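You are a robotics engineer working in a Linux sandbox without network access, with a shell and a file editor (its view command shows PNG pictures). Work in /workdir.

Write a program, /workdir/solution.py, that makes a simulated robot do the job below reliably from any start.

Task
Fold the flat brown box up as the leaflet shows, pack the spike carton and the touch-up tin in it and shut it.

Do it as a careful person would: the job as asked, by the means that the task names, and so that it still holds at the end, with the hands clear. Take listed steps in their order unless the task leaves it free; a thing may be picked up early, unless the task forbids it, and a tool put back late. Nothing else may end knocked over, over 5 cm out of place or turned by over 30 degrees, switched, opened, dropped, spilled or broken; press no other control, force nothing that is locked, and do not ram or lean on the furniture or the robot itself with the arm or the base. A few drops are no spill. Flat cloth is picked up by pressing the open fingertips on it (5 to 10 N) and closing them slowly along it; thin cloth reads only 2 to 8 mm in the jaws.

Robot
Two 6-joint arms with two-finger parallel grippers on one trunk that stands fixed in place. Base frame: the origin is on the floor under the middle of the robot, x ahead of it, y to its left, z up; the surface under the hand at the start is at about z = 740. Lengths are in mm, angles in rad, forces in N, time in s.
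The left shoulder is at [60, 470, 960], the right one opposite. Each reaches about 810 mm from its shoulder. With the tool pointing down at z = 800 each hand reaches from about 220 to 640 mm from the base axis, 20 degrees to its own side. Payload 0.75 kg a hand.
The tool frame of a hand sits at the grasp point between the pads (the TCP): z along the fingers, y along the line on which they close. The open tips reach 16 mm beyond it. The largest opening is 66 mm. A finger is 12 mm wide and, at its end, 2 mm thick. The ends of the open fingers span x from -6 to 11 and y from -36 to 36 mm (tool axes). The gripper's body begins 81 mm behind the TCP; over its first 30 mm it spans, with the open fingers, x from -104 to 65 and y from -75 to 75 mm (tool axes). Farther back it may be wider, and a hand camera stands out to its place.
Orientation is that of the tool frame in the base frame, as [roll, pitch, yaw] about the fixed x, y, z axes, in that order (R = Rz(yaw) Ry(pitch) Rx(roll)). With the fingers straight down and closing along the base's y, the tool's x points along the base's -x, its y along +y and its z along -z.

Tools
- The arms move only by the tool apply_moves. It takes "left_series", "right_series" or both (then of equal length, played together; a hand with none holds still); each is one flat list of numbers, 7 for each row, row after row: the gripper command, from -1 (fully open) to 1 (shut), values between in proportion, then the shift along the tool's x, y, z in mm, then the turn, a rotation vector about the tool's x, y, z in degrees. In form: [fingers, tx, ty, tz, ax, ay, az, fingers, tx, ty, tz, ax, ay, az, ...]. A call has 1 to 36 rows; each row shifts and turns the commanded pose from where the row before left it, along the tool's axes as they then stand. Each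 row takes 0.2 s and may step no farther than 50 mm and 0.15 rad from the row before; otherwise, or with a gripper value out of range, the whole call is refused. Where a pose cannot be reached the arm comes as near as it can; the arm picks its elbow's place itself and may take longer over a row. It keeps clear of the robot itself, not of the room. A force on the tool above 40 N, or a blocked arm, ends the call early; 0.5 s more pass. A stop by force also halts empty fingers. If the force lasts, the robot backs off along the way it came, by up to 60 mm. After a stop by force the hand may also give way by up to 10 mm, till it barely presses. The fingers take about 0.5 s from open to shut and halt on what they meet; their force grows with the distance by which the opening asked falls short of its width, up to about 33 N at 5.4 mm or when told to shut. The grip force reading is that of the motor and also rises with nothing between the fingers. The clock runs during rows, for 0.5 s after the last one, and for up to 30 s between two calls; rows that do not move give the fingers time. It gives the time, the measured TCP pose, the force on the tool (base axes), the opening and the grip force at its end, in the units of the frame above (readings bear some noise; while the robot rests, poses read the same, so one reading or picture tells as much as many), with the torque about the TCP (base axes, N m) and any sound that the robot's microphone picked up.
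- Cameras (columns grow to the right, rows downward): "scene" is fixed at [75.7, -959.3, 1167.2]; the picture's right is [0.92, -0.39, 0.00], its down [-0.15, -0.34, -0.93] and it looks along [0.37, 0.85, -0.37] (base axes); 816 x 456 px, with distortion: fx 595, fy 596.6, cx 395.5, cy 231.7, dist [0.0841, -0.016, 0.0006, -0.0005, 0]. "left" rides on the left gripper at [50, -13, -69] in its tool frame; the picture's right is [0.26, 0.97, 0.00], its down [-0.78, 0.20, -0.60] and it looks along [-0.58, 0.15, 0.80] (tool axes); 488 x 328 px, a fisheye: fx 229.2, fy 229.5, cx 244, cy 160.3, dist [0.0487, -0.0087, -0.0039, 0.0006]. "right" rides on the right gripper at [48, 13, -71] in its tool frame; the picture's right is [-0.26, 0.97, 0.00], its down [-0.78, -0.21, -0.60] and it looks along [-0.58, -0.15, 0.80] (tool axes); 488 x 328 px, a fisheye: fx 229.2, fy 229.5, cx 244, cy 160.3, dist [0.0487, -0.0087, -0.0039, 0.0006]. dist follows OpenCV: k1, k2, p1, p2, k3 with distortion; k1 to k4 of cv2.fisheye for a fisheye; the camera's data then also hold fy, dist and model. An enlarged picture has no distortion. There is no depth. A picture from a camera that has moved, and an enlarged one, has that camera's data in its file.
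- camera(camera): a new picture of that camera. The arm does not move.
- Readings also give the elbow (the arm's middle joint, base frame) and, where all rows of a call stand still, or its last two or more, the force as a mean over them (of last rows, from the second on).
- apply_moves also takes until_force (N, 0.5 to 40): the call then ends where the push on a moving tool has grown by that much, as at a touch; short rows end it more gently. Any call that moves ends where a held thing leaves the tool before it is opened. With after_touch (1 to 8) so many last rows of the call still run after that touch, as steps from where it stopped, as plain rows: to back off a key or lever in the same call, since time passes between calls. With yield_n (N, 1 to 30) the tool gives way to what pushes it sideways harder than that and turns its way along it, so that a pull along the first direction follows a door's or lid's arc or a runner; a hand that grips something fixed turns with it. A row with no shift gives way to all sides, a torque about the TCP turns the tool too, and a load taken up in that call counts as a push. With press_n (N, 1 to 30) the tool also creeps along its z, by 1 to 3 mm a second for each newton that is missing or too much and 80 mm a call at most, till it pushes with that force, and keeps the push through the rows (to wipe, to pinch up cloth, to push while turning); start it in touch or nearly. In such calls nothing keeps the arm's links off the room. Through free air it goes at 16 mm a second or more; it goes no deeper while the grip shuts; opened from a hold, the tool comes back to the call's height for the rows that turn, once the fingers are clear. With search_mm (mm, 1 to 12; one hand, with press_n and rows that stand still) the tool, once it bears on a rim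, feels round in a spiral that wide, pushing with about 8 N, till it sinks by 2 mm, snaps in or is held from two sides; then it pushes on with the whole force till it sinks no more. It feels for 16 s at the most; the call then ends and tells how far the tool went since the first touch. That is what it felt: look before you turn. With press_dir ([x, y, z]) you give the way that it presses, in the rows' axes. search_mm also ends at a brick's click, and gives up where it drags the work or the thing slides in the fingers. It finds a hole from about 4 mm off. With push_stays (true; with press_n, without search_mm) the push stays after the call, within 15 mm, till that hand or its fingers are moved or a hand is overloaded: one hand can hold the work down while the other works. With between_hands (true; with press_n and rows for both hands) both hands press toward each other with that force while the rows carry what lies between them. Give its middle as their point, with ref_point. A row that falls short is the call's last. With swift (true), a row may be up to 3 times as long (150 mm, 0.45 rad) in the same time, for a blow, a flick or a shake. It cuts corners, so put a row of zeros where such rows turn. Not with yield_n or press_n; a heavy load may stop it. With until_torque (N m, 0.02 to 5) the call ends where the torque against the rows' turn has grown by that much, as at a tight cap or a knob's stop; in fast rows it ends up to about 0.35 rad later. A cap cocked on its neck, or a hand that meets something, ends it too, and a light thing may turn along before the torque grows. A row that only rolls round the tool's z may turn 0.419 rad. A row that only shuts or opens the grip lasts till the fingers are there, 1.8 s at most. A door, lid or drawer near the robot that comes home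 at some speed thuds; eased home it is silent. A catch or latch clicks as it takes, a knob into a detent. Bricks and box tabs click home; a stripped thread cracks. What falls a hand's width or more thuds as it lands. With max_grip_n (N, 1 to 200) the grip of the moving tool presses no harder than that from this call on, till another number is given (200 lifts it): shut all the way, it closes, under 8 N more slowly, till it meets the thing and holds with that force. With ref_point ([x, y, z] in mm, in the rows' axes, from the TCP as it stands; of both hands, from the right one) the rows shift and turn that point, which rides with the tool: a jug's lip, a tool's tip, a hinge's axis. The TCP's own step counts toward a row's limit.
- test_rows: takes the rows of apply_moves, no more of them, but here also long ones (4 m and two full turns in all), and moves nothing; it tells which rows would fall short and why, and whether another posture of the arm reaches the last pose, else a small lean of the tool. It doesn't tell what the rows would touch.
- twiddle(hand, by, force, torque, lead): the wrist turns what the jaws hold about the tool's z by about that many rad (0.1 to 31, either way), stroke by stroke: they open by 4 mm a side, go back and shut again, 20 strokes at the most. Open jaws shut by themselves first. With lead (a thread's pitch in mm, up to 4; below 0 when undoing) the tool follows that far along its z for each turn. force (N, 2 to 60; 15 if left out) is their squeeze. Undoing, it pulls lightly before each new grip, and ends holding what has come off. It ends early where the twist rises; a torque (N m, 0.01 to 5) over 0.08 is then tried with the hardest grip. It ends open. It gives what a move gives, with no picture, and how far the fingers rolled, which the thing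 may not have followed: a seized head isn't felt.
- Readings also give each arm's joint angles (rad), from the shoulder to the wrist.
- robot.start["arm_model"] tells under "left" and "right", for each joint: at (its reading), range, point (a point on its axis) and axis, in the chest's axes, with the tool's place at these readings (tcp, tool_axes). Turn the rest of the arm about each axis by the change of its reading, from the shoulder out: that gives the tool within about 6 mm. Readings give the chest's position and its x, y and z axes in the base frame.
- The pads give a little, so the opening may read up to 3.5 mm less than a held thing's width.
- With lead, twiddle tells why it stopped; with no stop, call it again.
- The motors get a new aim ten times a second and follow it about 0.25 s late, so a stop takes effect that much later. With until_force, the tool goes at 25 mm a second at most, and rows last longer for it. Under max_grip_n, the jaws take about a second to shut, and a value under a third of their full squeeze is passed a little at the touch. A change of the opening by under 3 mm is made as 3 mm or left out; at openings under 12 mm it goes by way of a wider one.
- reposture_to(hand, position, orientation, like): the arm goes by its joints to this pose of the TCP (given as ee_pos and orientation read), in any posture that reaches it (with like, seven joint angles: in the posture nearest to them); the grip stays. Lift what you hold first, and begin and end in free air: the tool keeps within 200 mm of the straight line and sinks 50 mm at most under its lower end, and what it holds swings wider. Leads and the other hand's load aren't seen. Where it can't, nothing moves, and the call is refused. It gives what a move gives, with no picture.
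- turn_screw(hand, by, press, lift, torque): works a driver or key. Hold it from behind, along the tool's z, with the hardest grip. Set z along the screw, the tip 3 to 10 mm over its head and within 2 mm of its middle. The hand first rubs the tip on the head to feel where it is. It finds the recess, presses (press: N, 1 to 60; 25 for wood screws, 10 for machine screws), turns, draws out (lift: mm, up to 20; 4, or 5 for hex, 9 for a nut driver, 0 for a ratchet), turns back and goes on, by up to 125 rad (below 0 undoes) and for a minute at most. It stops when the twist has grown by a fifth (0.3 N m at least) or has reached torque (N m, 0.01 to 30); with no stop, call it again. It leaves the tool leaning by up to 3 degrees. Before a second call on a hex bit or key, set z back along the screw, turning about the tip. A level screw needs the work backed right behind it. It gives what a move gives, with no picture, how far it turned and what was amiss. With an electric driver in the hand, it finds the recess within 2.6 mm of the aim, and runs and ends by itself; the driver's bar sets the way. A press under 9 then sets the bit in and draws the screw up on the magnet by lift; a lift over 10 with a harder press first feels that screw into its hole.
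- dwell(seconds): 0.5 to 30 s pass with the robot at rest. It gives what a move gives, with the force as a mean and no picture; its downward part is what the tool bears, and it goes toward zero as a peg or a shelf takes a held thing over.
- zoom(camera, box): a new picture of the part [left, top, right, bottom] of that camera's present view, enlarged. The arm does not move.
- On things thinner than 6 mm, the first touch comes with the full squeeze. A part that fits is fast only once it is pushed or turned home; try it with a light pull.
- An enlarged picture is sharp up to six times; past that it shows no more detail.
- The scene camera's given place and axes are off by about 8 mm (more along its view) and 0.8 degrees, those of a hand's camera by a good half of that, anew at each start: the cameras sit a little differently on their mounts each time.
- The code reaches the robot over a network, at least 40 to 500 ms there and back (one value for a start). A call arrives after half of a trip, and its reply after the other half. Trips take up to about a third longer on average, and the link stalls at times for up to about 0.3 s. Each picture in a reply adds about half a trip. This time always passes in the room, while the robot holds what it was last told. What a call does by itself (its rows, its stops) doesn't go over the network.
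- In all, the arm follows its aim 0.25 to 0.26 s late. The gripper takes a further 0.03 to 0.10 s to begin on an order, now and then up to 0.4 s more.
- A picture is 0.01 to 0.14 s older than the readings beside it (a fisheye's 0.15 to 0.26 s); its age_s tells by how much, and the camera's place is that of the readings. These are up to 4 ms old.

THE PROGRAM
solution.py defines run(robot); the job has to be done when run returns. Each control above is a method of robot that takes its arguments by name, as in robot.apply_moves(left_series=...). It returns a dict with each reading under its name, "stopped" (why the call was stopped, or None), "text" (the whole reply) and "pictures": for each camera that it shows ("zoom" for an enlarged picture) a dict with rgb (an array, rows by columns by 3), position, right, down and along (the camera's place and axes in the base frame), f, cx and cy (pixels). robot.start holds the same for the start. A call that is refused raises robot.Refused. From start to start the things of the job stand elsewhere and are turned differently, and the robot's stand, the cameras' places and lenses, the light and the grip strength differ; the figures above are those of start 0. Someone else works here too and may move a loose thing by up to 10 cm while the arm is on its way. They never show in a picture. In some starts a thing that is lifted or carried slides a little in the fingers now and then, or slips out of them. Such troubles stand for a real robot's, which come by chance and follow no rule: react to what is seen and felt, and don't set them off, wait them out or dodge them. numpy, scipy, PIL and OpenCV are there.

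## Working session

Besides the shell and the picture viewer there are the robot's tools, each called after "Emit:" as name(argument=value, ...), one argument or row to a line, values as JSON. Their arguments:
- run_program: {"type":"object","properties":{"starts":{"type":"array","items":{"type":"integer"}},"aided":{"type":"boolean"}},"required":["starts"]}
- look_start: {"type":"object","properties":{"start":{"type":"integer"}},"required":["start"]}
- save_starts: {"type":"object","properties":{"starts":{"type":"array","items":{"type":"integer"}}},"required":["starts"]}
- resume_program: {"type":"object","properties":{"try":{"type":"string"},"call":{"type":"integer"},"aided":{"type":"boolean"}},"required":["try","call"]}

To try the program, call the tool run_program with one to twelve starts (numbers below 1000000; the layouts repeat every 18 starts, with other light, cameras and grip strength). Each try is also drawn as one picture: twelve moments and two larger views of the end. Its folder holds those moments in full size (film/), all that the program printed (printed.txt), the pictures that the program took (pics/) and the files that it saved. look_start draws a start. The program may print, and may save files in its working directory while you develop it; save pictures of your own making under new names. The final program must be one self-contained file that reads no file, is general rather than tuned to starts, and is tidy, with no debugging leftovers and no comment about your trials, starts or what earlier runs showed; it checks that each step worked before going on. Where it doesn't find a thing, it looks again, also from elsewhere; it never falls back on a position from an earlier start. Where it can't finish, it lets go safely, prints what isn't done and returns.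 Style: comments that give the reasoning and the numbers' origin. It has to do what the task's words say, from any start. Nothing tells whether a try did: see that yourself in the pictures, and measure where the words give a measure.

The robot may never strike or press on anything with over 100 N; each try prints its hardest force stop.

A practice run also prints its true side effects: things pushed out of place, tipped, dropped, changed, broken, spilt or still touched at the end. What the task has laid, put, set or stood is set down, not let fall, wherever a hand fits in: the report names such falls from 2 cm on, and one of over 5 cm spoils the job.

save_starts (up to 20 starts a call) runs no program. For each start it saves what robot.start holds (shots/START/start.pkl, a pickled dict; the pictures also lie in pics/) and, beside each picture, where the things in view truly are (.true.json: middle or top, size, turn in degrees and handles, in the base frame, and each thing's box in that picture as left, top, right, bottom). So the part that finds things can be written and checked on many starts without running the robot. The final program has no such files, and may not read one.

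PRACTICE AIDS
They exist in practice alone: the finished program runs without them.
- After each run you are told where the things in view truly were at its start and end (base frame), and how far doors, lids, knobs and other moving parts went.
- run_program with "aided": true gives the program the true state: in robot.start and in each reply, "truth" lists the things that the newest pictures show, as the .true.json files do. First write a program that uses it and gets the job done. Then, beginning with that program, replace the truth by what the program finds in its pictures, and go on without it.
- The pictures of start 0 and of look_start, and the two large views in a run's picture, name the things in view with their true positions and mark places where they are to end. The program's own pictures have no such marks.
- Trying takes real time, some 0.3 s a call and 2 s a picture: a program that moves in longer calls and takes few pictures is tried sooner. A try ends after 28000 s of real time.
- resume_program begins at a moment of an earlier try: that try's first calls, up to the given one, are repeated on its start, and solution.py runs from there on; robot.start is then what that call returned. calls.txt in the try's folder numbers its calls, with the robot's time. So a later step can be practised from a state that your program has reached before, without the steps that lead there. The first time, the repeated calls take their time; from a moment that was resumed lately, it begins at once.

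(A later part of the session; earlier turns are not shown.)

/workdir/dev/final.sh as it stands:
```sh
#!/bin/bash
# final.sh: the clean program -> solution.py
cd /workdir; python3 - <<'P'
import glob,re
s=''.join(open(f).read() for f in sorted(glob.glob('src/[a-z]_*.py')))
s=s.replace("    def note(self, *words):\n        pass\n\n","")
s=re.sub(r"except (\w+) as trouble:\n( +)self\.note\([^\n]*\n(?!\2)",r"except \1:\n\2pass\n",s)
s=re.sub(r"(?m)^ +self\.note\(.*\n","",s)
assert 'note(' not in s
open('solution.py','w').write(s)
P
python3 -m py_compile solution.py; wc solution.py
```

Emit:
run_program(
  starts=[1052,1048,1064,1065,1067,1068],
  aided=true,
)

```text
start 1052: the program ran to its end; ended at 1145 s after 595 calls; force stops 0; side effects: none; picture: runs/105_start1052/film.png
truly, at the start (base frame, mm): flat brown box middle [413.0, -267.0, 742.0], turned 44.0 degrees; spike carton middle [475.0, 124.0, 750.0], turned 147.0 degrees; flat brown box inside top [412.0, -266.0, 743.0], turned 44.0 degrees; touch-up tin middle [355.0, 104.0, 750.0], turned -42.0 degrees; flat brown box right lid wing middle [337.0, -42.0, 741.0], turned to -0.0 degrees (shut 90.0, open 0.0); flat brown box lid flap middle [197.0, -46.0, 741.0], turned to -0.0 degrees (shut 90.0, open 0.0); flat brown box right back ear middle [419.0, -111.0, 742.0], turned to -0.0 degrees (shut 90.0, open 0.0); flat brown box lid middle [266.0, -116.0, 741.0], turned to 0.1 degrees (shut 90.0, open 0.0); flat brown box left front ear middle [408.0, -423.0, 742.0], turned to -0.0 degrees (shut 90.0, open 0.0); flat brown box left side middle [332.0, -346.0, 742.0], turned to -0.0 degrees (shut 90.0, open 0.0); flat brown box front wall middle [489.0, -345.0, 742.0],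 turned to 0.0 degrees (shut 90.0, open 0.0); flat brown box wall top middle [510.0, -366.0, 742.0], turned to -0.0 degrees (shut 90.0, open 0.0); flat brown box inner wall middle [530.0, -387.0, 742.0], turned to 0.0 degrees (shut 90.0, open 0.0); flat brown box back wall middle [338.0, -190.0, 742.0], turned to -0.1 degrees (shut 90.0, open 0.0); flat brown box left back ear middle [257.0, -269.0, 742.0], turned to -0.0 degrees (shut 90.0, open 0.0); flat brown box right front ear middle [569.0, -265.0, 742.0], turned to -0.0 degrees (shut 90.0, open 0.0)
truly, at the end (base frame, mm): flat brown box middle [403.0, -14.0, 741.0], turned 0.0 degrees; flat brown box wall top middle [402.0, -93.0, 795.0], turned to 86.3 degrees (shut 90.0, open 0.0); flat brown box front wall middle [402.0, -96.0, 768.0], turned to 89.5 degrees (shut 90.0, open 0.0); flat brown box inner wall middle [402.0, -89.0, 769.0], turned to 92.9 degrees (shut 90.0, open 0.0); flat brown box back wall middle [403.0, 68.0, 768.0], turned to 87.8 degrees (shut 90.0, open 0.0); flat brown box left back ear middle [346.0, 64.0, 768.0], turned to 89.5 degrees (shut 90.0, open 0.0); blue spike middle [501.0, -605.0, 785.0], turned -90.0 degrees; flat brown box lid middle [403.0, -7.0, 791.0], turned to 94.6 degrees (shut 90.0, open 0.0); blue spike middle [551.0, -605.0, 785.0], turned -90.0 degrees; flat brown box left side middle [316.0, -14.0, 768.0], turned to 89.7 degrees (shut 90.0, open 0.0); flat brown box left lid wing middle [324.0, -9.0, 771.0], turned to 98.1 degrees (shut 90.0, open 0.0); flat brown box right side middle [489.0, -15.0, 768.0], turned to 89.7 degrees (shut 90.0, open 0.0); blue spike middle [603.0, -605.0, 785.0], turned -90.0 degrees; drilled block middle [578.0, -605.0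, 760.0], turned -90.0 degrees; blue spike middle [657.0, -605.0, 785.0], turned -90.0 degrees
truly, parts that move: flat brown box right lid wing turns from 90 (shut) to 0 (open) degrees: -0 at the start, -0 to 172 on the way, 98.9 at the end; flat brown box lid flap turns from 90 (shut) to 0 (open) degrees: -0 at the start, -0 to 117.2 on the way, 85.1 at the end; flat brown box right back ear turns from 90 (shut) to 0 (open) degrees: -0 at the start, -78.3 to 138.6 on the way, 89.5 at the end; flat brown box lid turns from 90 (shut) to 0 (open) degrees: 0.1 at the start, -2.1 to 94.7 on the way, 94.6 at the end; flat brown box left front ear turns from 90 (shut) to 0 (open) degrees: -0 at the start, -76.9 to 137.9 on the way, 89.6 at the end; flat brown box left side turns from 90 (shut) to 0 (open) degrees: -0 at the start, -0 to 160.6 on the way, 89.7 at the end; flat brown box front wall turns from 90 (shut) to 0 (open) degrees: 0 at the start, 0 to 90.9 on the way, 89.5 at the end; flat brown box wall top turns from 90 (shut) to 0 (open) degrees: -0 at the start, -0.2 to 98.5 on the way, 86.3 at the end

start 1048: the program ran to its end; ended at 1186 s after 540 calls; force stops 0; side effects: none; picture: runs/105_start1048/film.png
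truly, at the start (base frame, mm): flat brown box middle [428.0, -48.0, 741.0], turned 39.0 degrees; spike carton middle [624.0, 221.0, 750.0], turned 93.0 degrees; flat brown box inside top [427.0, -47.0, 743.0], turned 39.0 degrees; touch-up tin middle [354.0, 295.0, 750.0], turned -46.0 degrees; flat brown box left side middle [340.0, -119.0, 741.0], turned to -0.0 degrees (shut 90.0, open 0.0); flat brown box left back ear middle [273.0, -35.0, 741.0], turned to 0.0 degrees (shut 90.0, open 0.0); flat brown box back wall middle [360.0, 36.0, 741.0], turned to -0.0 degrees (shut 90.0, open 0.0); flat brown box left front ear middle [407.0, -203.0, 741.0], turned to -0.0 degrees (shut 90.0, open 0.0); flat brown box front wall middle [496.0, -133.0, 741.0], turned to -0.0 degrees (shut 90.0, open 0.0); flat brown box left lid wing middle [214.0, 55.0, 741.0], turned to 0.0 degrees (shut 90.0, open 0.0); flat brown box lid middle [296.0, 116.0, 741.0], turned to 0.0 degrees (shut 90.0, open 0.0); flat brown box right side middle [516.0, 23.0, 741.0], turned to -0.0 degrees (shut 90.0, open 0.0); flat brown box wall top middle [515.0, -156.0, 741.0], turned to -0.0 degrees (shut 90.0, open 0.0); flat brown box right back ear middle [449.0, 106.0, 741.0], turned to 0.0 degrees (shut 90.0, open 0.0); flat brown box inner wall middle [533.0, -179.0, 741.0], turned to -0.0 degrees (shut 90.0, open 0.0); flat brown box right front ear middle [584.0, -61.0, 741.0], turned to -0.0 degrees (shut 90.0, open 0.0)
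truly, at the end (base frame, mm): flat brown box middle [411.0, -19.0, 741.0], turned 0.0 degrees; blue spike middle [501.0, -405.0, 785.0], turned -90.0 degrees; blue spike middle [551.0, -405.0, 785.0], turned -90.0 degrees; blue spike middle [603.0, -405.0, 785.0], turned -90.0 degrees; drilled block middle [578.0, -405.0, 760.0], turned -90.0 degrees; flat brown box wall top middle [410.0, -97.0, 794.0], turned to 90.7 degrees (shut 90.0, open 0.0); flat brown box front wall middle [410.0, -101.0, 768.0], turned to 89.5 degrees (shut 90.0, open 0.0); flat brown box inner wall middle [410.0, -94.0, 768.0], turned to 88.5 degrees (shut 90.0, open 0.0); blue spike middle [657.0, -405.0, 785.0], turned -90.0 degrees; flat brown box back wall middle [411.0, 64.0, 768.0], turned to 87.8 degrees (shut 90.0, open 0.0); flat brown box left back ear middle [354.0, 60.0, 768.0], turned to 89.5 degrees (shut 90.0, open 0.0); flat brown box lid middle [411.0, -12.0, 791.0], turned to 94.7 degrees (shut 90.0, open 0.0); flat brown box left side middle [324.0, -18.0, 768.0], turned to 89.7 degrees (shut 90.0, open 0.0); flat brown box left lid wing middle [332.0, -14.0, 771.0], turned to 98.4 degrees (shut 90.0, open 0.0); flat brown box right side middle [497.0, -20.0, 768.0], turned to 89.7 degrees (shut 90.0, open 0.0); short shutter middle [548.0, -700.0, 806.0], turned -90.0 degrees
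truly, parts that move: flat brown box left side turns from 90 (shut) to 0 (open) degrees: -0 at the start, -0 to 160.5 on the way, 89.7 at the end; flat brown box left back ear turns from 90 (shut) to 0 (open) degrees: 0 at the start, -76.6 to 141 on the way, 89.5 at the end; flat brown box back wall turns from 90 (shut) to 0 (open) degrees: -0 at the start, -1.5 to 90.5 on the way, 87.8 at the end; flat brown box left front ear turns from 90 (shut) to 0 (open) degrees: -0 at the start, -76.6 to 139.4 on the way, 89.6 at the end; flat brown box front wall turns from 90 (shut) to 0 (open) degrees: -0 at the start, -0.1 to 90.7 on the way, 89.5 at the end; flat brown box left lid wing turns from 90 (shut) to 0 (open) degrees: 0 at the start, 0 to 172 on the way, 98.4 at the end; flat brown box lid turns from 90 (shut) to 0 (open) degrees: 0 at the start, -0.7 to 94.7 on the way, 94.7 at the end; flat brown box right side turns from 90 (shut) to 0 (open) degrees: -0 at the start, -0 to 161.1 on the way, 89.7 at the end

start 1064: the program ran to its end; ended at 1115 s after 557 calls; force stops 0; side effects: none; picture: runs/105_start1064/film.png
truly, at the start (base frame, mm): flat brown box middle [415.0, -198.0, 741.0], turned 19.0 degrees; spike carton middle [338.0, 221.0, 750.0], turned -23.0 degrees; flat brown box inside top [415.0, -197.0, 743.0], turned 19.0 degrees; touch-up tin middle [308.0, 45.0, 753.0], turned 28.0 degrees; flat brown box left side middle [308.0, -234.0, 741.0], turned to 0.0 degrees (shut 90.0, open 0.0); flat brown box back wall middle [381.0, -96.0, 741.0], turned to -0.0 degrees (shut 90.0, open 0.0); flat brown box left back ear middle [274.0, -132.0, 741.0], turned to 0.0 degrees (shut 90.0, open 0.0); flat brown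 box front wall middle [450.0, -301.0, 741.0], turned to 0.0 degrees (shut 90.0, open 0.0); flat brown box left front ear middle [342.0, -336.0, 741.0], turned to 0.0 degrees (shut 90.0, open 0.0); flat brown box lid flap middle [317.0, 95.0, 741.0], turned to 0.0 degrees (shut 90.0, open 0.0); flat brown box right side middle [523.0, -162.0, 742.0], turned to -0.0 degrees (shut 90.0, open 0.0); flat brown box wall top middle [459.0, -329.0, 741.0], turned to 0.0 degrees (shut 90.0, open 0.0); flat brown box right back ear middle [488.0, -60.0, 742.0], turned to 0.0 degrees (shut 90.0, open 0.0); flat brown box lid middle [348.0, 2.0, 741.0], turned to -0.0 degrees (shut 90.0, open 0.0); flat brown box left lid wing middle [250.0, -27.0, 741.0], turned to 0.0 degrees (shut 90.0, open 0.0); flat brown box inner wall middle [469.0, -357.0, 741.0], turned to 0.0 degrees (shut 90.0, open 0.0)
truly, at the end (base frame, mm): flat brown box middle [410.0, -24.0, 741.0], turned -2.0 degrees; blue spike middle [501.0, -505.0, 785.0], turned -90.0 degrees; flat brown box wall top middle [407.0, -103.0, 794.0], turned to 90.8 degrees (shut 90.0, open 0.0); blue spike middle [551.0, -505.0, 785.0], turned -90.0 degrees; flat brown box front wall middle [406.0, -106.0, 768.0], turned to 89.5 degrees (shut 90.0, open 0.0); flat brown box inner wall middle [407.0, -99.0, 768.0], turned to 88.4 degrees (shut 90.0, open 0.0); blue spike middle [603.0, -505.0, 785.0], turned -90.0 degrees; drilled block middle [578.0, -505.0, 760.0], turned -90.0 degrees; flat brown box back wall middle [413.0, 58.0, 768.0], turned to 87.8 degrees (shut 90.0, open 0.0); flat brown box left back ear middle [355.0, 56.0, 768.0], turned to 89.5 degrees (shut 90.0, open 0.0); flat brown box lid middle [410.0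, -17.0, 791.0], turned to 94.7 degrees (shut 90.0, open 0.0); flat brown box left side middle [323.0, -21.0, 768.0], turned to 89.7 degrees (shut 90.0, open 0.0); flat brown box left lid wing middle [331.0, -17.0, 771.0], turned to 98.3 degrees (shut 90.0, open 0.0); blue spike middle [657.0, -505.0, 785.0], turned -90.0 degrees; flat brown box right side middle [496.0, -28.0, 768.0], turned to 89.7 degrees (shut 90.0, open 0.0)
truly, parts that move: flat brown box left side turns from 90 (shut) to 0 (open) degrees: 0 at the start, 0 to 160.7 on the way, 89.7 at the end; flat brown box back wall turns from 90 (shut) to 0 (open) degrees: -0 at the start, -1.7 to 90.5 on the way, 87.8 at the end; flat brown box left back ear turns from 90 (shut) to 0 (open) degrees: 0 at the start, -77.3 to 141.5 on the way, 89.5 at the end; flat brown box front wall turns from 90 (shut) to 0 (open) degrees: 0 at the start, 0 to 91.1 on the way, 89.5 at the end; flat brown box left front ear turns from 90 (shut) to 0 (open) degrees: 0 at the start, -77.3 to 139 on the way, 89.6 at the end; flat brown box lid flap turns from 90 (shut) to 0 (open) degrees: 0 at the start, 0 to 117.6 on the way, 85.1 at the end; flat brown box right side turns from 90 (shut) to 0 (open) degrees: -0 at the start, -0 to 161.1 on the way, 89.7 at the end; flat brown box wall top turns from 90 (shut) to 0 (open) degrees: 0 at the start, 0 to 98.4 on the way, 90.8 at the end

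start 1065: the program ran to its end; ended at 1104 s after 541 calls; force stops 0; side effects: none; picture: runs/105_start1065/film.png
truly, at the start (base frame, mm): flat brown box middle [442.0, 9.0, 742.0], turned -164.0 degrees; spike carton middle [620.0, 271.0, 750.0], turned 24.0 degrees; flat brown box inside top [442.0, 8.0, 743.0], turned -164.0 degrees; touch-up tin middle [347.0, 264.0, 750.0], turned 120.0 degrees; flat brown box right side middle [333.0, -23.0, 742.0], turned to -0.0 degrees (shut 90.0, open 0.0); flat brown box right front ear middle [303.0, 81.0, 742.0], turned to -0.0 degrees (shut 90.0, open 0.0); flat brown box right back ear middle [364.0, -126.0, 742.0], turned to -0.0 degrees (shut 90.0, open 0.0); flat brown box front wall middle [411.0, 113.0, 742.0], turned to 0.0 degrees (shut 90.0, open 0.0); flat brown box back wall middle [473.0, -94.0, 742.0], turned to -0.1 degrees (shut 90.0, open 0.0); flat brown box wall top middle [403.0, 142.0, 742.0], turned to -0.0 degrees (shut 90.0, open 0.0); flat brown box inner wall middle [395.0, 170.0, 742.0], turned to 0.0 degrees (shut 90.0, open 0.0); flat brown box right lid wing middle [404.0, -225.0, 741.0], turned to -0.0 degrees (shut 90.0, open 0.0); flat brown box left front ear middle [520.0, 144.0, 742.0], turned to -0.0 degrees (shut 90.0, open 0.0); flat brown box left side middle [551.0, 41.0, 742.0], turned to -0.0 degrees (shut 90.0, open 0.0); flat brown box lid middle [502.0, -193.0, 741.0], turned to 0.1 degrees (shut 90.0, open 0.0); flat brown box left back ear middle [581.0, -62.0, 742.0], turned to -0.0 degrees (shut 90.0, open 0.0)
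truly, at the end (base frame, mm): flat brown box middle [407.0, 15.0, 741.0], turned -179.0 degrees; blue spike middle [501.0, -405.0, 785.0], turned -90.0 degrees; blue spike middle [551.0, -405.0, 785.0], turned -90.0 degrees; blue spike middle [603.0, -405.0, 785.0], turned -90.0 degrees; drilled block middle [578.0, -405.0, 760.0], turned -90.0 degrees; flat brown box wall top middle [406.0, 93.0, 795.0], turned to 86.4 degrees (shut 90.0, open 0.0); flat brown box front wall middle [406.0, 97.0, 768.0], turned to 89.5 degrees (shut 90.0, open 0.0); flat brown box right front ear middle [349.0, 92.0, 768.0], turned to 89.6 degrees (shut 90.0, open 0.0); flat brown box inner wall middle [406.0, 89.0, 769.0], turned to 92.9 degrees (shut 90.0, open 0.0); blue spike middle [657.0, -405.0, 785.0], turned -90.0 degrees; flat brown box back wall middle [409.0, -68.0, 768.0], turned to 87.8 degrees (shut 90.0, open 0.0); flat brown box lid middle [407.0, 8.0, 791.0], turned to 94.6 degrees (shut 90.0, open 0.0); flat brown box right side middle [321.0, 13.0, 768.0], turned to 89.7 degrees (shut 90.0, open 0.0); flat brown box right lid wing middle [328.0, 9.0, 771.0], turned to 98.3 degrees (shut 90.0, open 0.0); flat brown box left side middle [494.0, 16.0, 768.0], turned to 89.7 degrees (shut 90.0, open 0.0); short shutter middle [548.0, -700.0, 806.0], turned -90.0 degrees
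truly, parts that move: flat brown box right side turns from 90 (shut) to 0 (open) degrees: -0 at the start, -0 to 160.8 on the way, 89.7 at the end; flat brown box right front ear turns from 90 (shut) to 0 (open) degrees: -0 at the start, -77.5 to 139.6 on the way, 89.6 at the end; flat brown box right back ear turns from 90 (shut) to 0 (open) degrees: -0 at the start, -77.5 to 141.1 on the way, 89.5 at the end; flat brown box front wall turns from 90 (shut) to 0 (open) degrees: 0 at the start, 0 to 91.7 on the way, 89.5 at the end; flat brown box back wall turns from 90 (shut) to 0 (open) degrees: -0.1 at the start, -1.5 to 90.5 on the way, 87.8 at the end; flat brown box wall top turns from 90 (shut) to 0 (open) degrees: -0 at the start, -0.1 to 97.2 on the way, 86.4 at the end; flat brown box inner wall turns from 90 (shut) to 0 (open) degrees: 0 at the start, 0 to 109.6 on the way, 92.9 at the end; flat brown box right lid wing turns from 90 (shut) to 0 (open) degrees: -0 at the start, -0 to 172 on the way, 98.3 at the end

start 1067: the program ran to its end; ended at 1196 s after 556 calls; force stops 0; side effects: none; picture: runs/105_start1067/film.png
truly, at the start (base frame, mm): flat brown box middle [474.0, -116.0, 742.0], turned -177.0 degrees; spike carton middle [405.0, 150.0, 750.0], turned -43.0 degrees; flat brown box inside top [474.0, -118.0, 743.0], turned -177.0 degrees; touch-up tin middle [600.0, 105.0, 750.0], turned -175.0 degrees; flat brown box right front ear middle [356.0, -14.0, 742.0], turned to -0.0 degrees (shut 90.0, open 0.0); flat brown box inner wall middle [466.0, 51.0, 742.0], turned to 0.0 degrees (shut 90.0, open 0.0); flat brown box right side middle [361.0, -122.0, 742.0], turned to -0.0 degrees (shut 90.0, open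 0.0); flat brown box wall top middle [467.0, 22.0, 742.0], turned to -0.0 degrees (shut 90.0, open 0.0); flat brown box front wall middle [469.0, -8.0, 742.0], turned to 0.0 degrees (shut 90.0, open 0.0); flat brown box right back ear middle [366.0, -229.0, 742.0], turned to -0.0 degrees (shut 90.0, open 0.0); flat brown box back wall middle [479.0, -224.0, 742.0], turned to -0.1 degrees (shut 90.0, open 0.0); flat brown box left front ear middle [582.0, -3.0, 742.0], turned to -0.0 degrees (shut 90.0, open 0.0); flat brown box right lid wing middle [382.0, -335.0, 741.0], turned to -0.0 degrees (shut 90.0, open 0.0)
truly, at the end (base frame, mm): flat brown box middle [408.0, 18.0, 741.0], turned -180.0 degrees; blue spike middle [501.0, -505.0, 785.0], turned -90.0 degrees; blue spike middle [551.0, -505.0, 785.0], turned -90.0 degrees; flat brown box wall top middle [407.0, 96.0, 795.0], turned to 89.5 degrees (shut 90.0, open 0.0); flat brown box front wall middle [407.0, 99.0, 768.0], turned to 89.5 degrees (shut 90.0, open 0.0); flat brown box right front ear middle [350.0, 95.0, 768.0], turned to 89.6 degrees (shut 90.0, open 0.0); blue spike middle [603.0, -505.0, 785.0], turned -90.0 degrees; flat brown box inner wall middle [407.0, 92.0, 768.0], turned to 89.7 degrees (shut 90.0, open 0.0); drilled block middle [578.0, -505.0, 760.0], turned -90.0 degrees; flat brown box lid flap middle [407.0, 88.0, 767.0], turned to 85.4 degrees (shut 90.0, open 0.0); flat brown box back wall middle [409.0, -65.0, 768.0], turned to 87.8 degrees (shut 90.0, open 0.0); blue spike middle [657.0, -505.0, 785.0], turned -90.0 degrees; flat brown box lid middle [408.0, 11.0, 792.0], turned to 94.3 degrees (shut 90.0, open 0.0); flat brown box right side middle [321.0, 17.0, 768.0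], turned to 89.7 degrees (shut 90.0, open 0.0); flat brown box right lid wing middle [329.0, 12.0, 771.0], turned to 98.5 degrees (shut 90.0, open 0.0); flat brown box left side middle [495.0, 18.0, 768.0], turned to 89.7 degrees (shut 90.0, open 0.0)
truly, parts that move: flat brown box right front ear turns from 90 (shut) to 0 (open) degrees: -0 at the start, -77.4 to 138.3 on the way, 89.6 at the end; flat brown box inner wall turns from 90 (shut) to 0 (open) degrees: 0 at the start, 0 to 110.2 on the way, 89.7 at the end; flat brown box right side turns from 90 (shut) to 0 (open) degrees: -0 at the start, -0 to 160.7 on the way, 89.7 at the end; flat brown box wall top turns from 90 (shut) to 0 (open) degrees: -0 at the start, -0.1 to 97.1 on the way, 89.5 at the end; flat brown box front wall turns from 90 (shut) to 0 (open) degrees: 0 at the start, -0.1 to 91.8 on the way, 89.5 at the end; flat brown box right back ear turns from 90 (shut) to 0 (open) degrees: -0 at the start, -77.3 to 141.8 on the way, 89.5 at the end; flat brown box back wall turns from 90 (shut) to 0 (open) degrees: -0.1 at the start, -1.6 to 90.5 on the way, 87.8 at the end; flat brown box left front ear turns from 90 (shut) to 0 (open) degrees: -0 at the start, -78.9 to 137.4 on the way, 89.6 at the end

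start 1068: the program ran to its end; ended at 1022 s after 525 calls; force stops 0; side effects: none; picture: runs/105_start1068/film.png
truly, at the start (base frame, mm): flat brown box middle [457.0, -54.0, 742.0], turned 16.0 degrees; spike carton middle [315.0, 187.0, 753.0], turned -82.0 degrees; flat brown box inside top [456.0, -52.0, 743.0], turned 16.0 degrees; touch-up tin middle [631.0, 266.0, 750.0], turned 34.0 degrees; flat brown box left side middle [348.0, -86.0, 741.0], turned to 0.0 degrees (shut 90.0, open 0.0); flat brown box left front ear middle [379.0, -189.0, 741.0], turned to 0.0 degrees (shut 90.0, open 0.0); flat brown box left back ear middle [318.0, 17.0, 741.0], turned to 0.0 degrees (shut 90.0, open 0.0); flat brown box front wall middle [487.0, -158.0, 741.0], turned to 0.0 degrees (shut 90.0, open 0.0); flat brown box wall top middle [496.0, -186.0, 741.0], turned to 0.0 degrees (shut 90.0, open 0.0); flat brown box back wall middle [426.0, 50.0, 741.0], turned to -0.0 degrees (shut 90.0, open 0.0); flat brown box inner wall middle [504.0, -215.0, 741.0], turned to 0.0 degrees (shut 90.0, open 0.0); flat brown box left lid wing middle [298.0, 123.0, 741.0], turned to 0.0 degrees (shut 90.0, open 0.0); flat brown box right side middle [565.0, -22.0, 742.0], turned to -0.0 degrees (shut 90.0, open 0.0); flat brown box right front ear middle [596.0, -125.0, 742.0], turned to -0.0 degrees (shut 90.0, open 0.0); flat brown box lid middle [397.0, 149.0, 741.0], turned to 0.0 degrees (shut 90.0, open 0.0); flat brown box right back ear middle [535.0, 81.0, 742.0], turned to 0.0 degrees (shut 90.0, open 0.0)
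truly, at the end (base frame, mm): flat brown box middle [401.0, -22.0, 741.0], turned -2.0 degrees; blue spike middle [551.0, -455.0, 785.0], turned -90.0 degrees; flat brown box wall top middle [399.0, -100.0, 795.0], turned to 87.9 degrees (shut 90.0, open 0.0); flat brown box front wall middle [399.0, -104.0, 768.0], turned to 89.5 degrees (shut 90.0, open 0.0); flat brown box inner wall middle [399.0, -96.0, 769.0], turned to 91.3 degrees (shut 90.0, open 0.0); blue spike middle [601.0, -455.0, 785.0], turned -90.0 degrees; flat brown box back wall middle [404.0, 61.0, 768.0], turned to 87.8 degrees (shut 90.0, open 0.0); flat brown box left back ear middle [346.0, 58.0, 768.0], turned to 89.5 degrees (shut 90.0, open 0.0); drilled block middle [628.0, -455.0, 760.0], turned -90.0 degrees; blue spike middle [653.0, -455.0, 785.0], turned -90.0 degrees; flat brown box right back ear middle [461.0, 55.0, 768.0], turned to 89.5 degrees (shut 90.0, open 0.0); flat brown box lid middle [401.0, -15.0, 791.0], turned to 94.7 degrees (shut 90.0, open 0.0); flat brown box left side middle [315.0, -19.0, 768.0], turned to 89.7 degrees (shut 90.0, open 0.0); flat brown box left lid wing middle [322.0, -15.0, 771.0], turned to 97.3 degrees (shut 90.0, open 0.0); flat brown box right side middle [488.0, -24.0, 768.0], turned to 89.7 degrees (shut 90.0, open 0.0); flat brown box right lid wing middle [480.0, -20.0, 771.0], turned to 98.5 degrees (shut 90.0, open 0.0)
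truly, parts that move: flat brown box left side turns from 90 (shut) to 0 (open) degrees: 0 at the start, 0 to 160.7 on the way, 89.7 at the end; flat brown box left front ear turns from 90 (shut) to 0 (open) degrees: 0 at the start, -77.3 to 139.4 on the way, 89.6 at the end; flat brown box left back ear turns from 90 (shut) to 0 (open) degrees: 0 at the start, -77.2 to 139.8 on the way, 89.5 at the end; flat brown box front wall turns from 90 (shut) to 0 (open) degrees: 0 at the start, 0 to 90.6 on the way, 89.5 at the end; flat brown box wall top turns from 90 (shut) to 0 (open) degrees: 0 at the start, 0 to 98.4 on the way, 87.9 at the end; flat brown box back wall turns from 90 (shut) to 0 (open) degrees: -0 at the start, -1.7 to 90.5 on the way, 87.8 at the end; flat brown box inner wall turns from 90 (shut) to 0 (open) degrees: 0 at the start, -0.1 to 109.3 on the way, 91.3 at the end; flat brown box left lid wing turns from 90 (shut) to 0 (open) degrees: 0 at the start, 0 to 172 on the way, 97.3 at the end
```

```bash
cd /workdir; cp dev/final_v3.py solution.py; for d in runs/105_*; do echo $d; sed -n '/==== spike carton/,/==== lid shut/p' $d/log.txt | grep -E "lift |there|down|trouble|item" | cut -c1-130; grep -E "AGAIN|RESULT|DONE" $d/log.txt | cut -c1-150; done
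```

```text
runs/105_start1048
470 item spike carton (619,222,93) | 
473 item spike carton (619,221,93) | 
480 lift L(210,242,20)(-3,0,-3) w49 f(12,-4,-5) | ton(622,221,765,93,0)
481 there L(124,129,140)(3,1,3) w49 f(12,-7,-1) | ton(535,109,885,92,0)
482 there L(25,11,81)(-1,2,1) w49 f(-7,8,1) | ton(435,-8,826,90,1)
484 down L(25,12,8)(-1,2,0) w49 f(-1,0,8) | ton(434,-7,753,90,1)
487 item spike carton (428,-6,90) | 
493 item touch-up tin (254,331,0) | 
495 item touch-up tin (254,330,0) | 
501 lift L(-154,347,25)(1,-1,2) w53 f(3,-1,-6) | tin(263,329,770,0,1)
502 there L(-94,182,173)(-1,2,-4) w53 f(-4,4,-1) | tin(317,164,918,0,1)
503 there L(-35,14,77)(-1,3,-2) w53 f(-5,8,-1) | tin(371,-6,821,0,1)
505 down L(-32,12,9)(2,0,0) w53 f(-2,4,7) | tin(374,-9,753,0,0)
508 item touch-up tin (370,-8,0) | 
RESULT The box is packed and shut.
DONE 
runs/105_start1052
523 item spike carton (594,115,92) | 
526 item spike carton (594,115,92) | 
534 lift L(195,130,53)(0,2,-6) w50 f(6,-3,-4) | ton(591,126,797,92,1)
535 there L(111,63,86)(0,-3,3) w50 f(10,-5,-3) | ton(509,56,830,92,1)
536 there L(26,10,83)(0,2,0) w50 f(7,-7,-3) | ton(426,1,827,91,1)
538 down L(26,9,9)(0,1,0) w50 f(-4,5,10) | ton(425,-1,753,91,0)
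541 item spike carton (427,-7,92) | 
546 item touch-up tin (216,-342,0) | 
548 item touch-up tin (217,-341,0) | 
556 lift R(-192,-316,26)(0,1,3) w52 f(4,1,-6) | tin(220,-339,769,0,0)
557 there R(-122,-156,79)(-5,-4,0) w52 f(0,-1,-5) | tin(286,-178,822,0,1)
558 there R(-39,14,75)(-2,-1,-4) w52 f(-6,-5,1) | tin(365,-8,819,0,1)
560 down R(-37,16,13)(0,1,0) w52 f(-2,0,6) | tin(366,-6,756,0,1)
563 item touch-up tin (368,-8,0) | box(403,-14,1)d(3,2,0) ton(432,4,753,91,0) tin(367,-5,753,0,0)
RESULT The box is packed and shut.
DONE 
runs/105_start1064
489 item spike carton (574,223,-88) | 
492 item spike carton (574,223,-88) | 
498 lift L(163,248,19)(-3,2,-4) w49 f(6,-2,-5) | ton(576,221,766,-90,1)
499 there L(99,127,162)(2,-2,4) w49 f(-2,1,0) | ton(508,101,909,-91,1)
500 there L(25,14,79)(-1,3,0) w49 f(-8,9,0) | ton(430,-11,827,-92,1)
502 down L(25,13,6)(-1,3,0) w49 f(1,1,7) | ton(431,-11,753,-92,0)
505 item spike carton (429,-10,-92) | box(406,-27,-2)d(1,-2,0)
510 item touch-up tin (245,-296,0) | 
512 item touch-up tin (245,-296,0) | 
518 lift R(-154,-278,24)(-1,-1,1) w53 f(0,0,-6) | tin(243,-300,769,0,0)
519 there R(-93,-133,77)(2,0,-3) w53 f(-3,-5,0) | tin(309,-157,822,0,1)
520 there R(-36,11,75)(0,-2,-4) w53 f(-5,-8,1) | tin(370,-16,820,0,1)
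522 down R(-38,13,9)(-2,1,0) w53 f(0,2,8) | tin(368,-13,754,0,0)
525 item touch-up tin (366,-7,0) | 
RESULT The box is packed and shut.
DONE 
runs/105_start1065
469 item spike carton (617,272,23) | 
472 item spike carton (616,271,23) | 
478 lift L(-213,-247,21)(4,-1,-2) w49 f(-12,6,-4) | ton(619,271,770,24,0)
479 there L(-125,-114,77)(-2,2,-3) w49 f(-9,6,-4) | ton(533,133,825,-32,1)
480 there L(-27,11,80)(-1,-2,0) w49 f(6,-8,-1) | ton(434,5,827,-88,2)
482 down L(-26,11,6)(0,-3,0) w49 f(-1,0,7) | ton(433,6,753,-89,1)
485 item spike carton (430,7,-88) | 
491 item touch-up tin (349,307,0) | 
495 item touch-up tin (348,307,0) | 
502 lift L(50,-286,25)(-2,1,2) w52 f(-1,0,-5) | tin(350,304,770,0,0)
503 there L(40,-137,76)(-2,0,-4) w52 f(0,0,-4) | tin(362,156,821,0,0)
504 there L(35,12,75)(0,0,-5) w52 f(5,-10,-1) | tin(370,7,819,0,1)
506 down L(36,10,9)(1,-2,0) w52 f(-2,4,5) | tin(370,9,753,0,0)
509 item touch-up tin (369,11,0) | 
RESULT The box is packed and shut.
DONE 
runs/105_start1067
487 item spike carton (529,189,-90) | 
492 item spike carton (529,188,-90) | 
498 lift L(-125,-166,18)(3,-3,-5) w49 f(-1,1,-5) | ton(528,196,767,-90,1)
499 there L(-55,-74,82)(-4,2,2) w49 f(-1,0,-3) | ton(460,102,831,-90,0)
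500 there L(26,12,80)(0,0,1) w49 f(6,-8,0) | ton(381,14,830,-90,1)
502 down L(26,9,4)(0,-3,0) w49 f(3,-6,9) | ton(381,16,753,-90,1)
505 item spike carton (378,13,-88) | 
509 item touch-up tin (599,99,0) | 
511 item touch-up tin (599,100,0) | 
517 lift L(-195,-77,15)(4,-4,-8) w53 f(-1,2,-4) | tin(598,107,761,0,0)
518 there L(-103,-56,86)(-2,6,7) w53 f(-7,7,-2) | tin(507,84,833,0,1)
519 there L(-36,10,81)(1,-3,2) w53 f(6,-8,0) | tin(443,16,828,0,1)
521 down L(-38,13,7)(-1,0,0) w53 f(0,-1,7) | tin(444,13,754,0,0)
524 item touch-up tin (444,8,0) | 
AGAIN Once more, near side: the spike carton is not where it was
RESULT The box is packed and shut.
DONE 
runs/105_start1068
451 item spike carton (589,190,120) | 
454 item spike carton (590,189,120) | 
463 lift L(181,216,44)(1,3,-1) w49 f(1,-1,-4) | ton(590,188,791,120,0)
464 there L(104,110,132)(1,-3,1) w49 f(3,-1,1) | ton(510,84,879,104,0)
465 there L(26,13,77)(0,3,-3) w49 f(-9,9,-1) | ton(430,-9,823,88,1)
467 down L(25,15,6)(-1,4,0) w49 f(-1,3,8) | ton(429,-8,753,88,0)
470 item spike carton (431,-5,88) | 
476 item touch-up tin (633,268,0) | 
480 item touch-up tin (633,268,0) | 
486 lift L(218,296,15)(-2,2,-8) w52 f(2,0,-4) | tin(630,268,764,0,1)
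487 there L(44,203,179)(7,-4,8) w52 f(7,-5,-1) | tin(452,179,927,0,1)
488 there L(-35,20,71)(-1,8,-6) w52 f(-4,8,0) | tin(367,-2,818,0,2)
490 down L(-33,15,7)(1,3,0) w52 f(-2,2,7) | tin(369,-7,754,0,1)
493 item touch-up tin (375,-5,0) | box(403,-26,-2)d(0,-2,0)
RESULT The box is packed and shut.
DONE 
```

```bash
cd /workdir; dev/final.sh; python3 dev/unused.py; sed -n 1,60p solution.py; echo ......; cat src/d_blank.py | sed -n 1,50p; grep -n -i -E "\b(trial|run [0-9]|start [0-9]|earlier|debug|todo|tested|experiment)" solution.py
```

```text
  2057  15640 114090 solution.py
plan_prise {'angles'}
plan_lock {'angles'}
longest 147 11
[]
"""Folds a mailer box as its leaflet shows, packs the spike carton and the touch-up tin, and shuts it.

The order is the leaflet's: sides up, ears in, front wall up and rolled over till its tabs click, back wall up,
wings and flap in; then the two items go in, the lid comes over and the flap is tucked behind the front wall.

The arms are soft and their readings are some millimetres and degrees off, so the box itself is the reference:
its outline is fitted to the pictures before and after each step. That gives its place, its fold angles and
the hands' errors, and tells whether the step worked. A step that did not is tried again after a new look round.
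"""
import re
from collections import namedtuple
from functools import cache, partial
from itertools import product

import cv2
import numpy as np
from scipy.linalg import block_diag
from scipy.ndimage import binary_fill_holes, distance_transform_edt
from scipy.spatial import KDTree
from scipy.spatial.distance import cdist
from scipy.spatial.transform import Rotation

TABLE = 740.0                   # height of the bench top
UP = np.array([0.0, 0.0, 1.0])
HANDS = ('left', 'right')
OTHER = {'left': 'right', 'right': 'left'}


class Trouble(Exception):
    """A step did not go as planned; the hands back off and the job is looked at anew."""


# A picture that shows nothing of what is sought leaves nothing to reckon with, which numpy reports thus.
MISHAPS = Trouble, ValueError, IndexError


# ---------------------------------------------------------------- poses (4 x 4, mm and degrees)

def unit(v):
    v = np.asarray(v, float)
    return v / np.linalg.norm(v)


def cs(deg):
    return np.cos(np.radians(deg)), np.sin(np.radians(deg))


def dot(a, b):
    return (a * b).sum(-1)


def cross(a, b):
    return a[..., [1, 2, 0]] * b[..., [2, 0, 1]] - a[..., [2, 0, 1]] * b[..., [1, 2, 0]]


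def turned(vector):
    """Rotation matrix of a rotation vector."""
    return cv2.Rodrigues(np.radians(np.asarray(vector, float)))[0]


......

# ---------------------------------------------------------------- the box
# Box frame: origin under the middle of the floor, y toward the lid, z up. The outlines are those of
# the flat blank, measured in rectified pictures; the card is 3 mm thick and bends about its middle.

CARD = 3.0
HALF_W, HALF_D, WALL = 86.5, 81.5, 53.0         # floor's half width and half depth, walls' height
LID_AT, FLAP_AT, WING_AT = 134.6, 287.5, 82.0   # creases of lid, flap and wings
EAR_AT = 78.3


def mirrored(outline):
    return [(-x, y) for x, y in outline][::-1]


def whole(half):
    return half + mirrored(half)


def make_panels():
    """name: (parent, point on the crease, direction away from the crease, outline)"""
    panels = {
        'floor': (None, (0, HALF_D), (0, -1), whole([(HALF_W, -HALF_D), (HALF_W, HALF_D)])),
        'front': ('floor', (0, -HALF_D), (0, -1), whole([(HALF_W, -134.6), (HALF_W, -HALF_D)])),
        'top': ('front', (0, -134.6), (0, -1), whole([(81.5, -141.5), (81.5, -134.6)])),
        'inner': ('top', (0, -141.5), (0, -1), whole([(79.5, -191), (81.5, -141.5)])),
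        'back': (None, (0, HALF_D), (0, 1), whole([(HALF_W, HALF_D), (HALF_W, LID_AT)])),
        'lid': ('back', (0, LID_AT), (0, 1), whole([(82.5, LID_AT), (82.5, FLAP_AT)])),
        'flap': ('lid', (0, FLAP_AT), (0, 1), whole([(78, FLAP_AT), (66, 333.5)]))}
    side = [(HALF_W, -EAR_AT), (139.5, -EAR_AT), (139.5, EAR_AT), (HALF_W, EAR_AT)]
    ear = [(89, EAR_AT), (137, EAR_AT), (137, 118), (127, 136.5), (89, 136.5)]
    wing = [(WING_AT, 141), (92, 142), (104, 151), (114, 163), (128.5, 190), (128.5, 264), (WING_AT, 281)]
    for sign, tag, flip in ((1, '+', list), (-1, '-', mirrored)):
        panels['side' + tag] = ('floor', (sign * HALF_W, 0), (sign, 0), flip(side))
        panels['front ear' + tag] = ('side' + tag, (sign * 113, -EAR_AT), (0, -1), flip([(x, -y) for x, y in ear]))
        panels['back ear' + tag] = ('side' + tag, (sign * 113, EAR_AT), (0, 1), flip(ear))
        panels['wing' + tag] = ('lid', (sign * WING_AT, 227), (sign, 0), flip(wing))
    return panels


PANELS = make_panels()


def placed(angles):
    """Where each panel's flat coordinates lie in the box frame at these fold angles.

    The floor and the back wall share a crease that lies on the bench; their angles count from the bench."""
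    out = {None: np.eye(4)}
    for name, (parent, crease, away, _) in PANELS.items():
        out[name] = out[parent]
```

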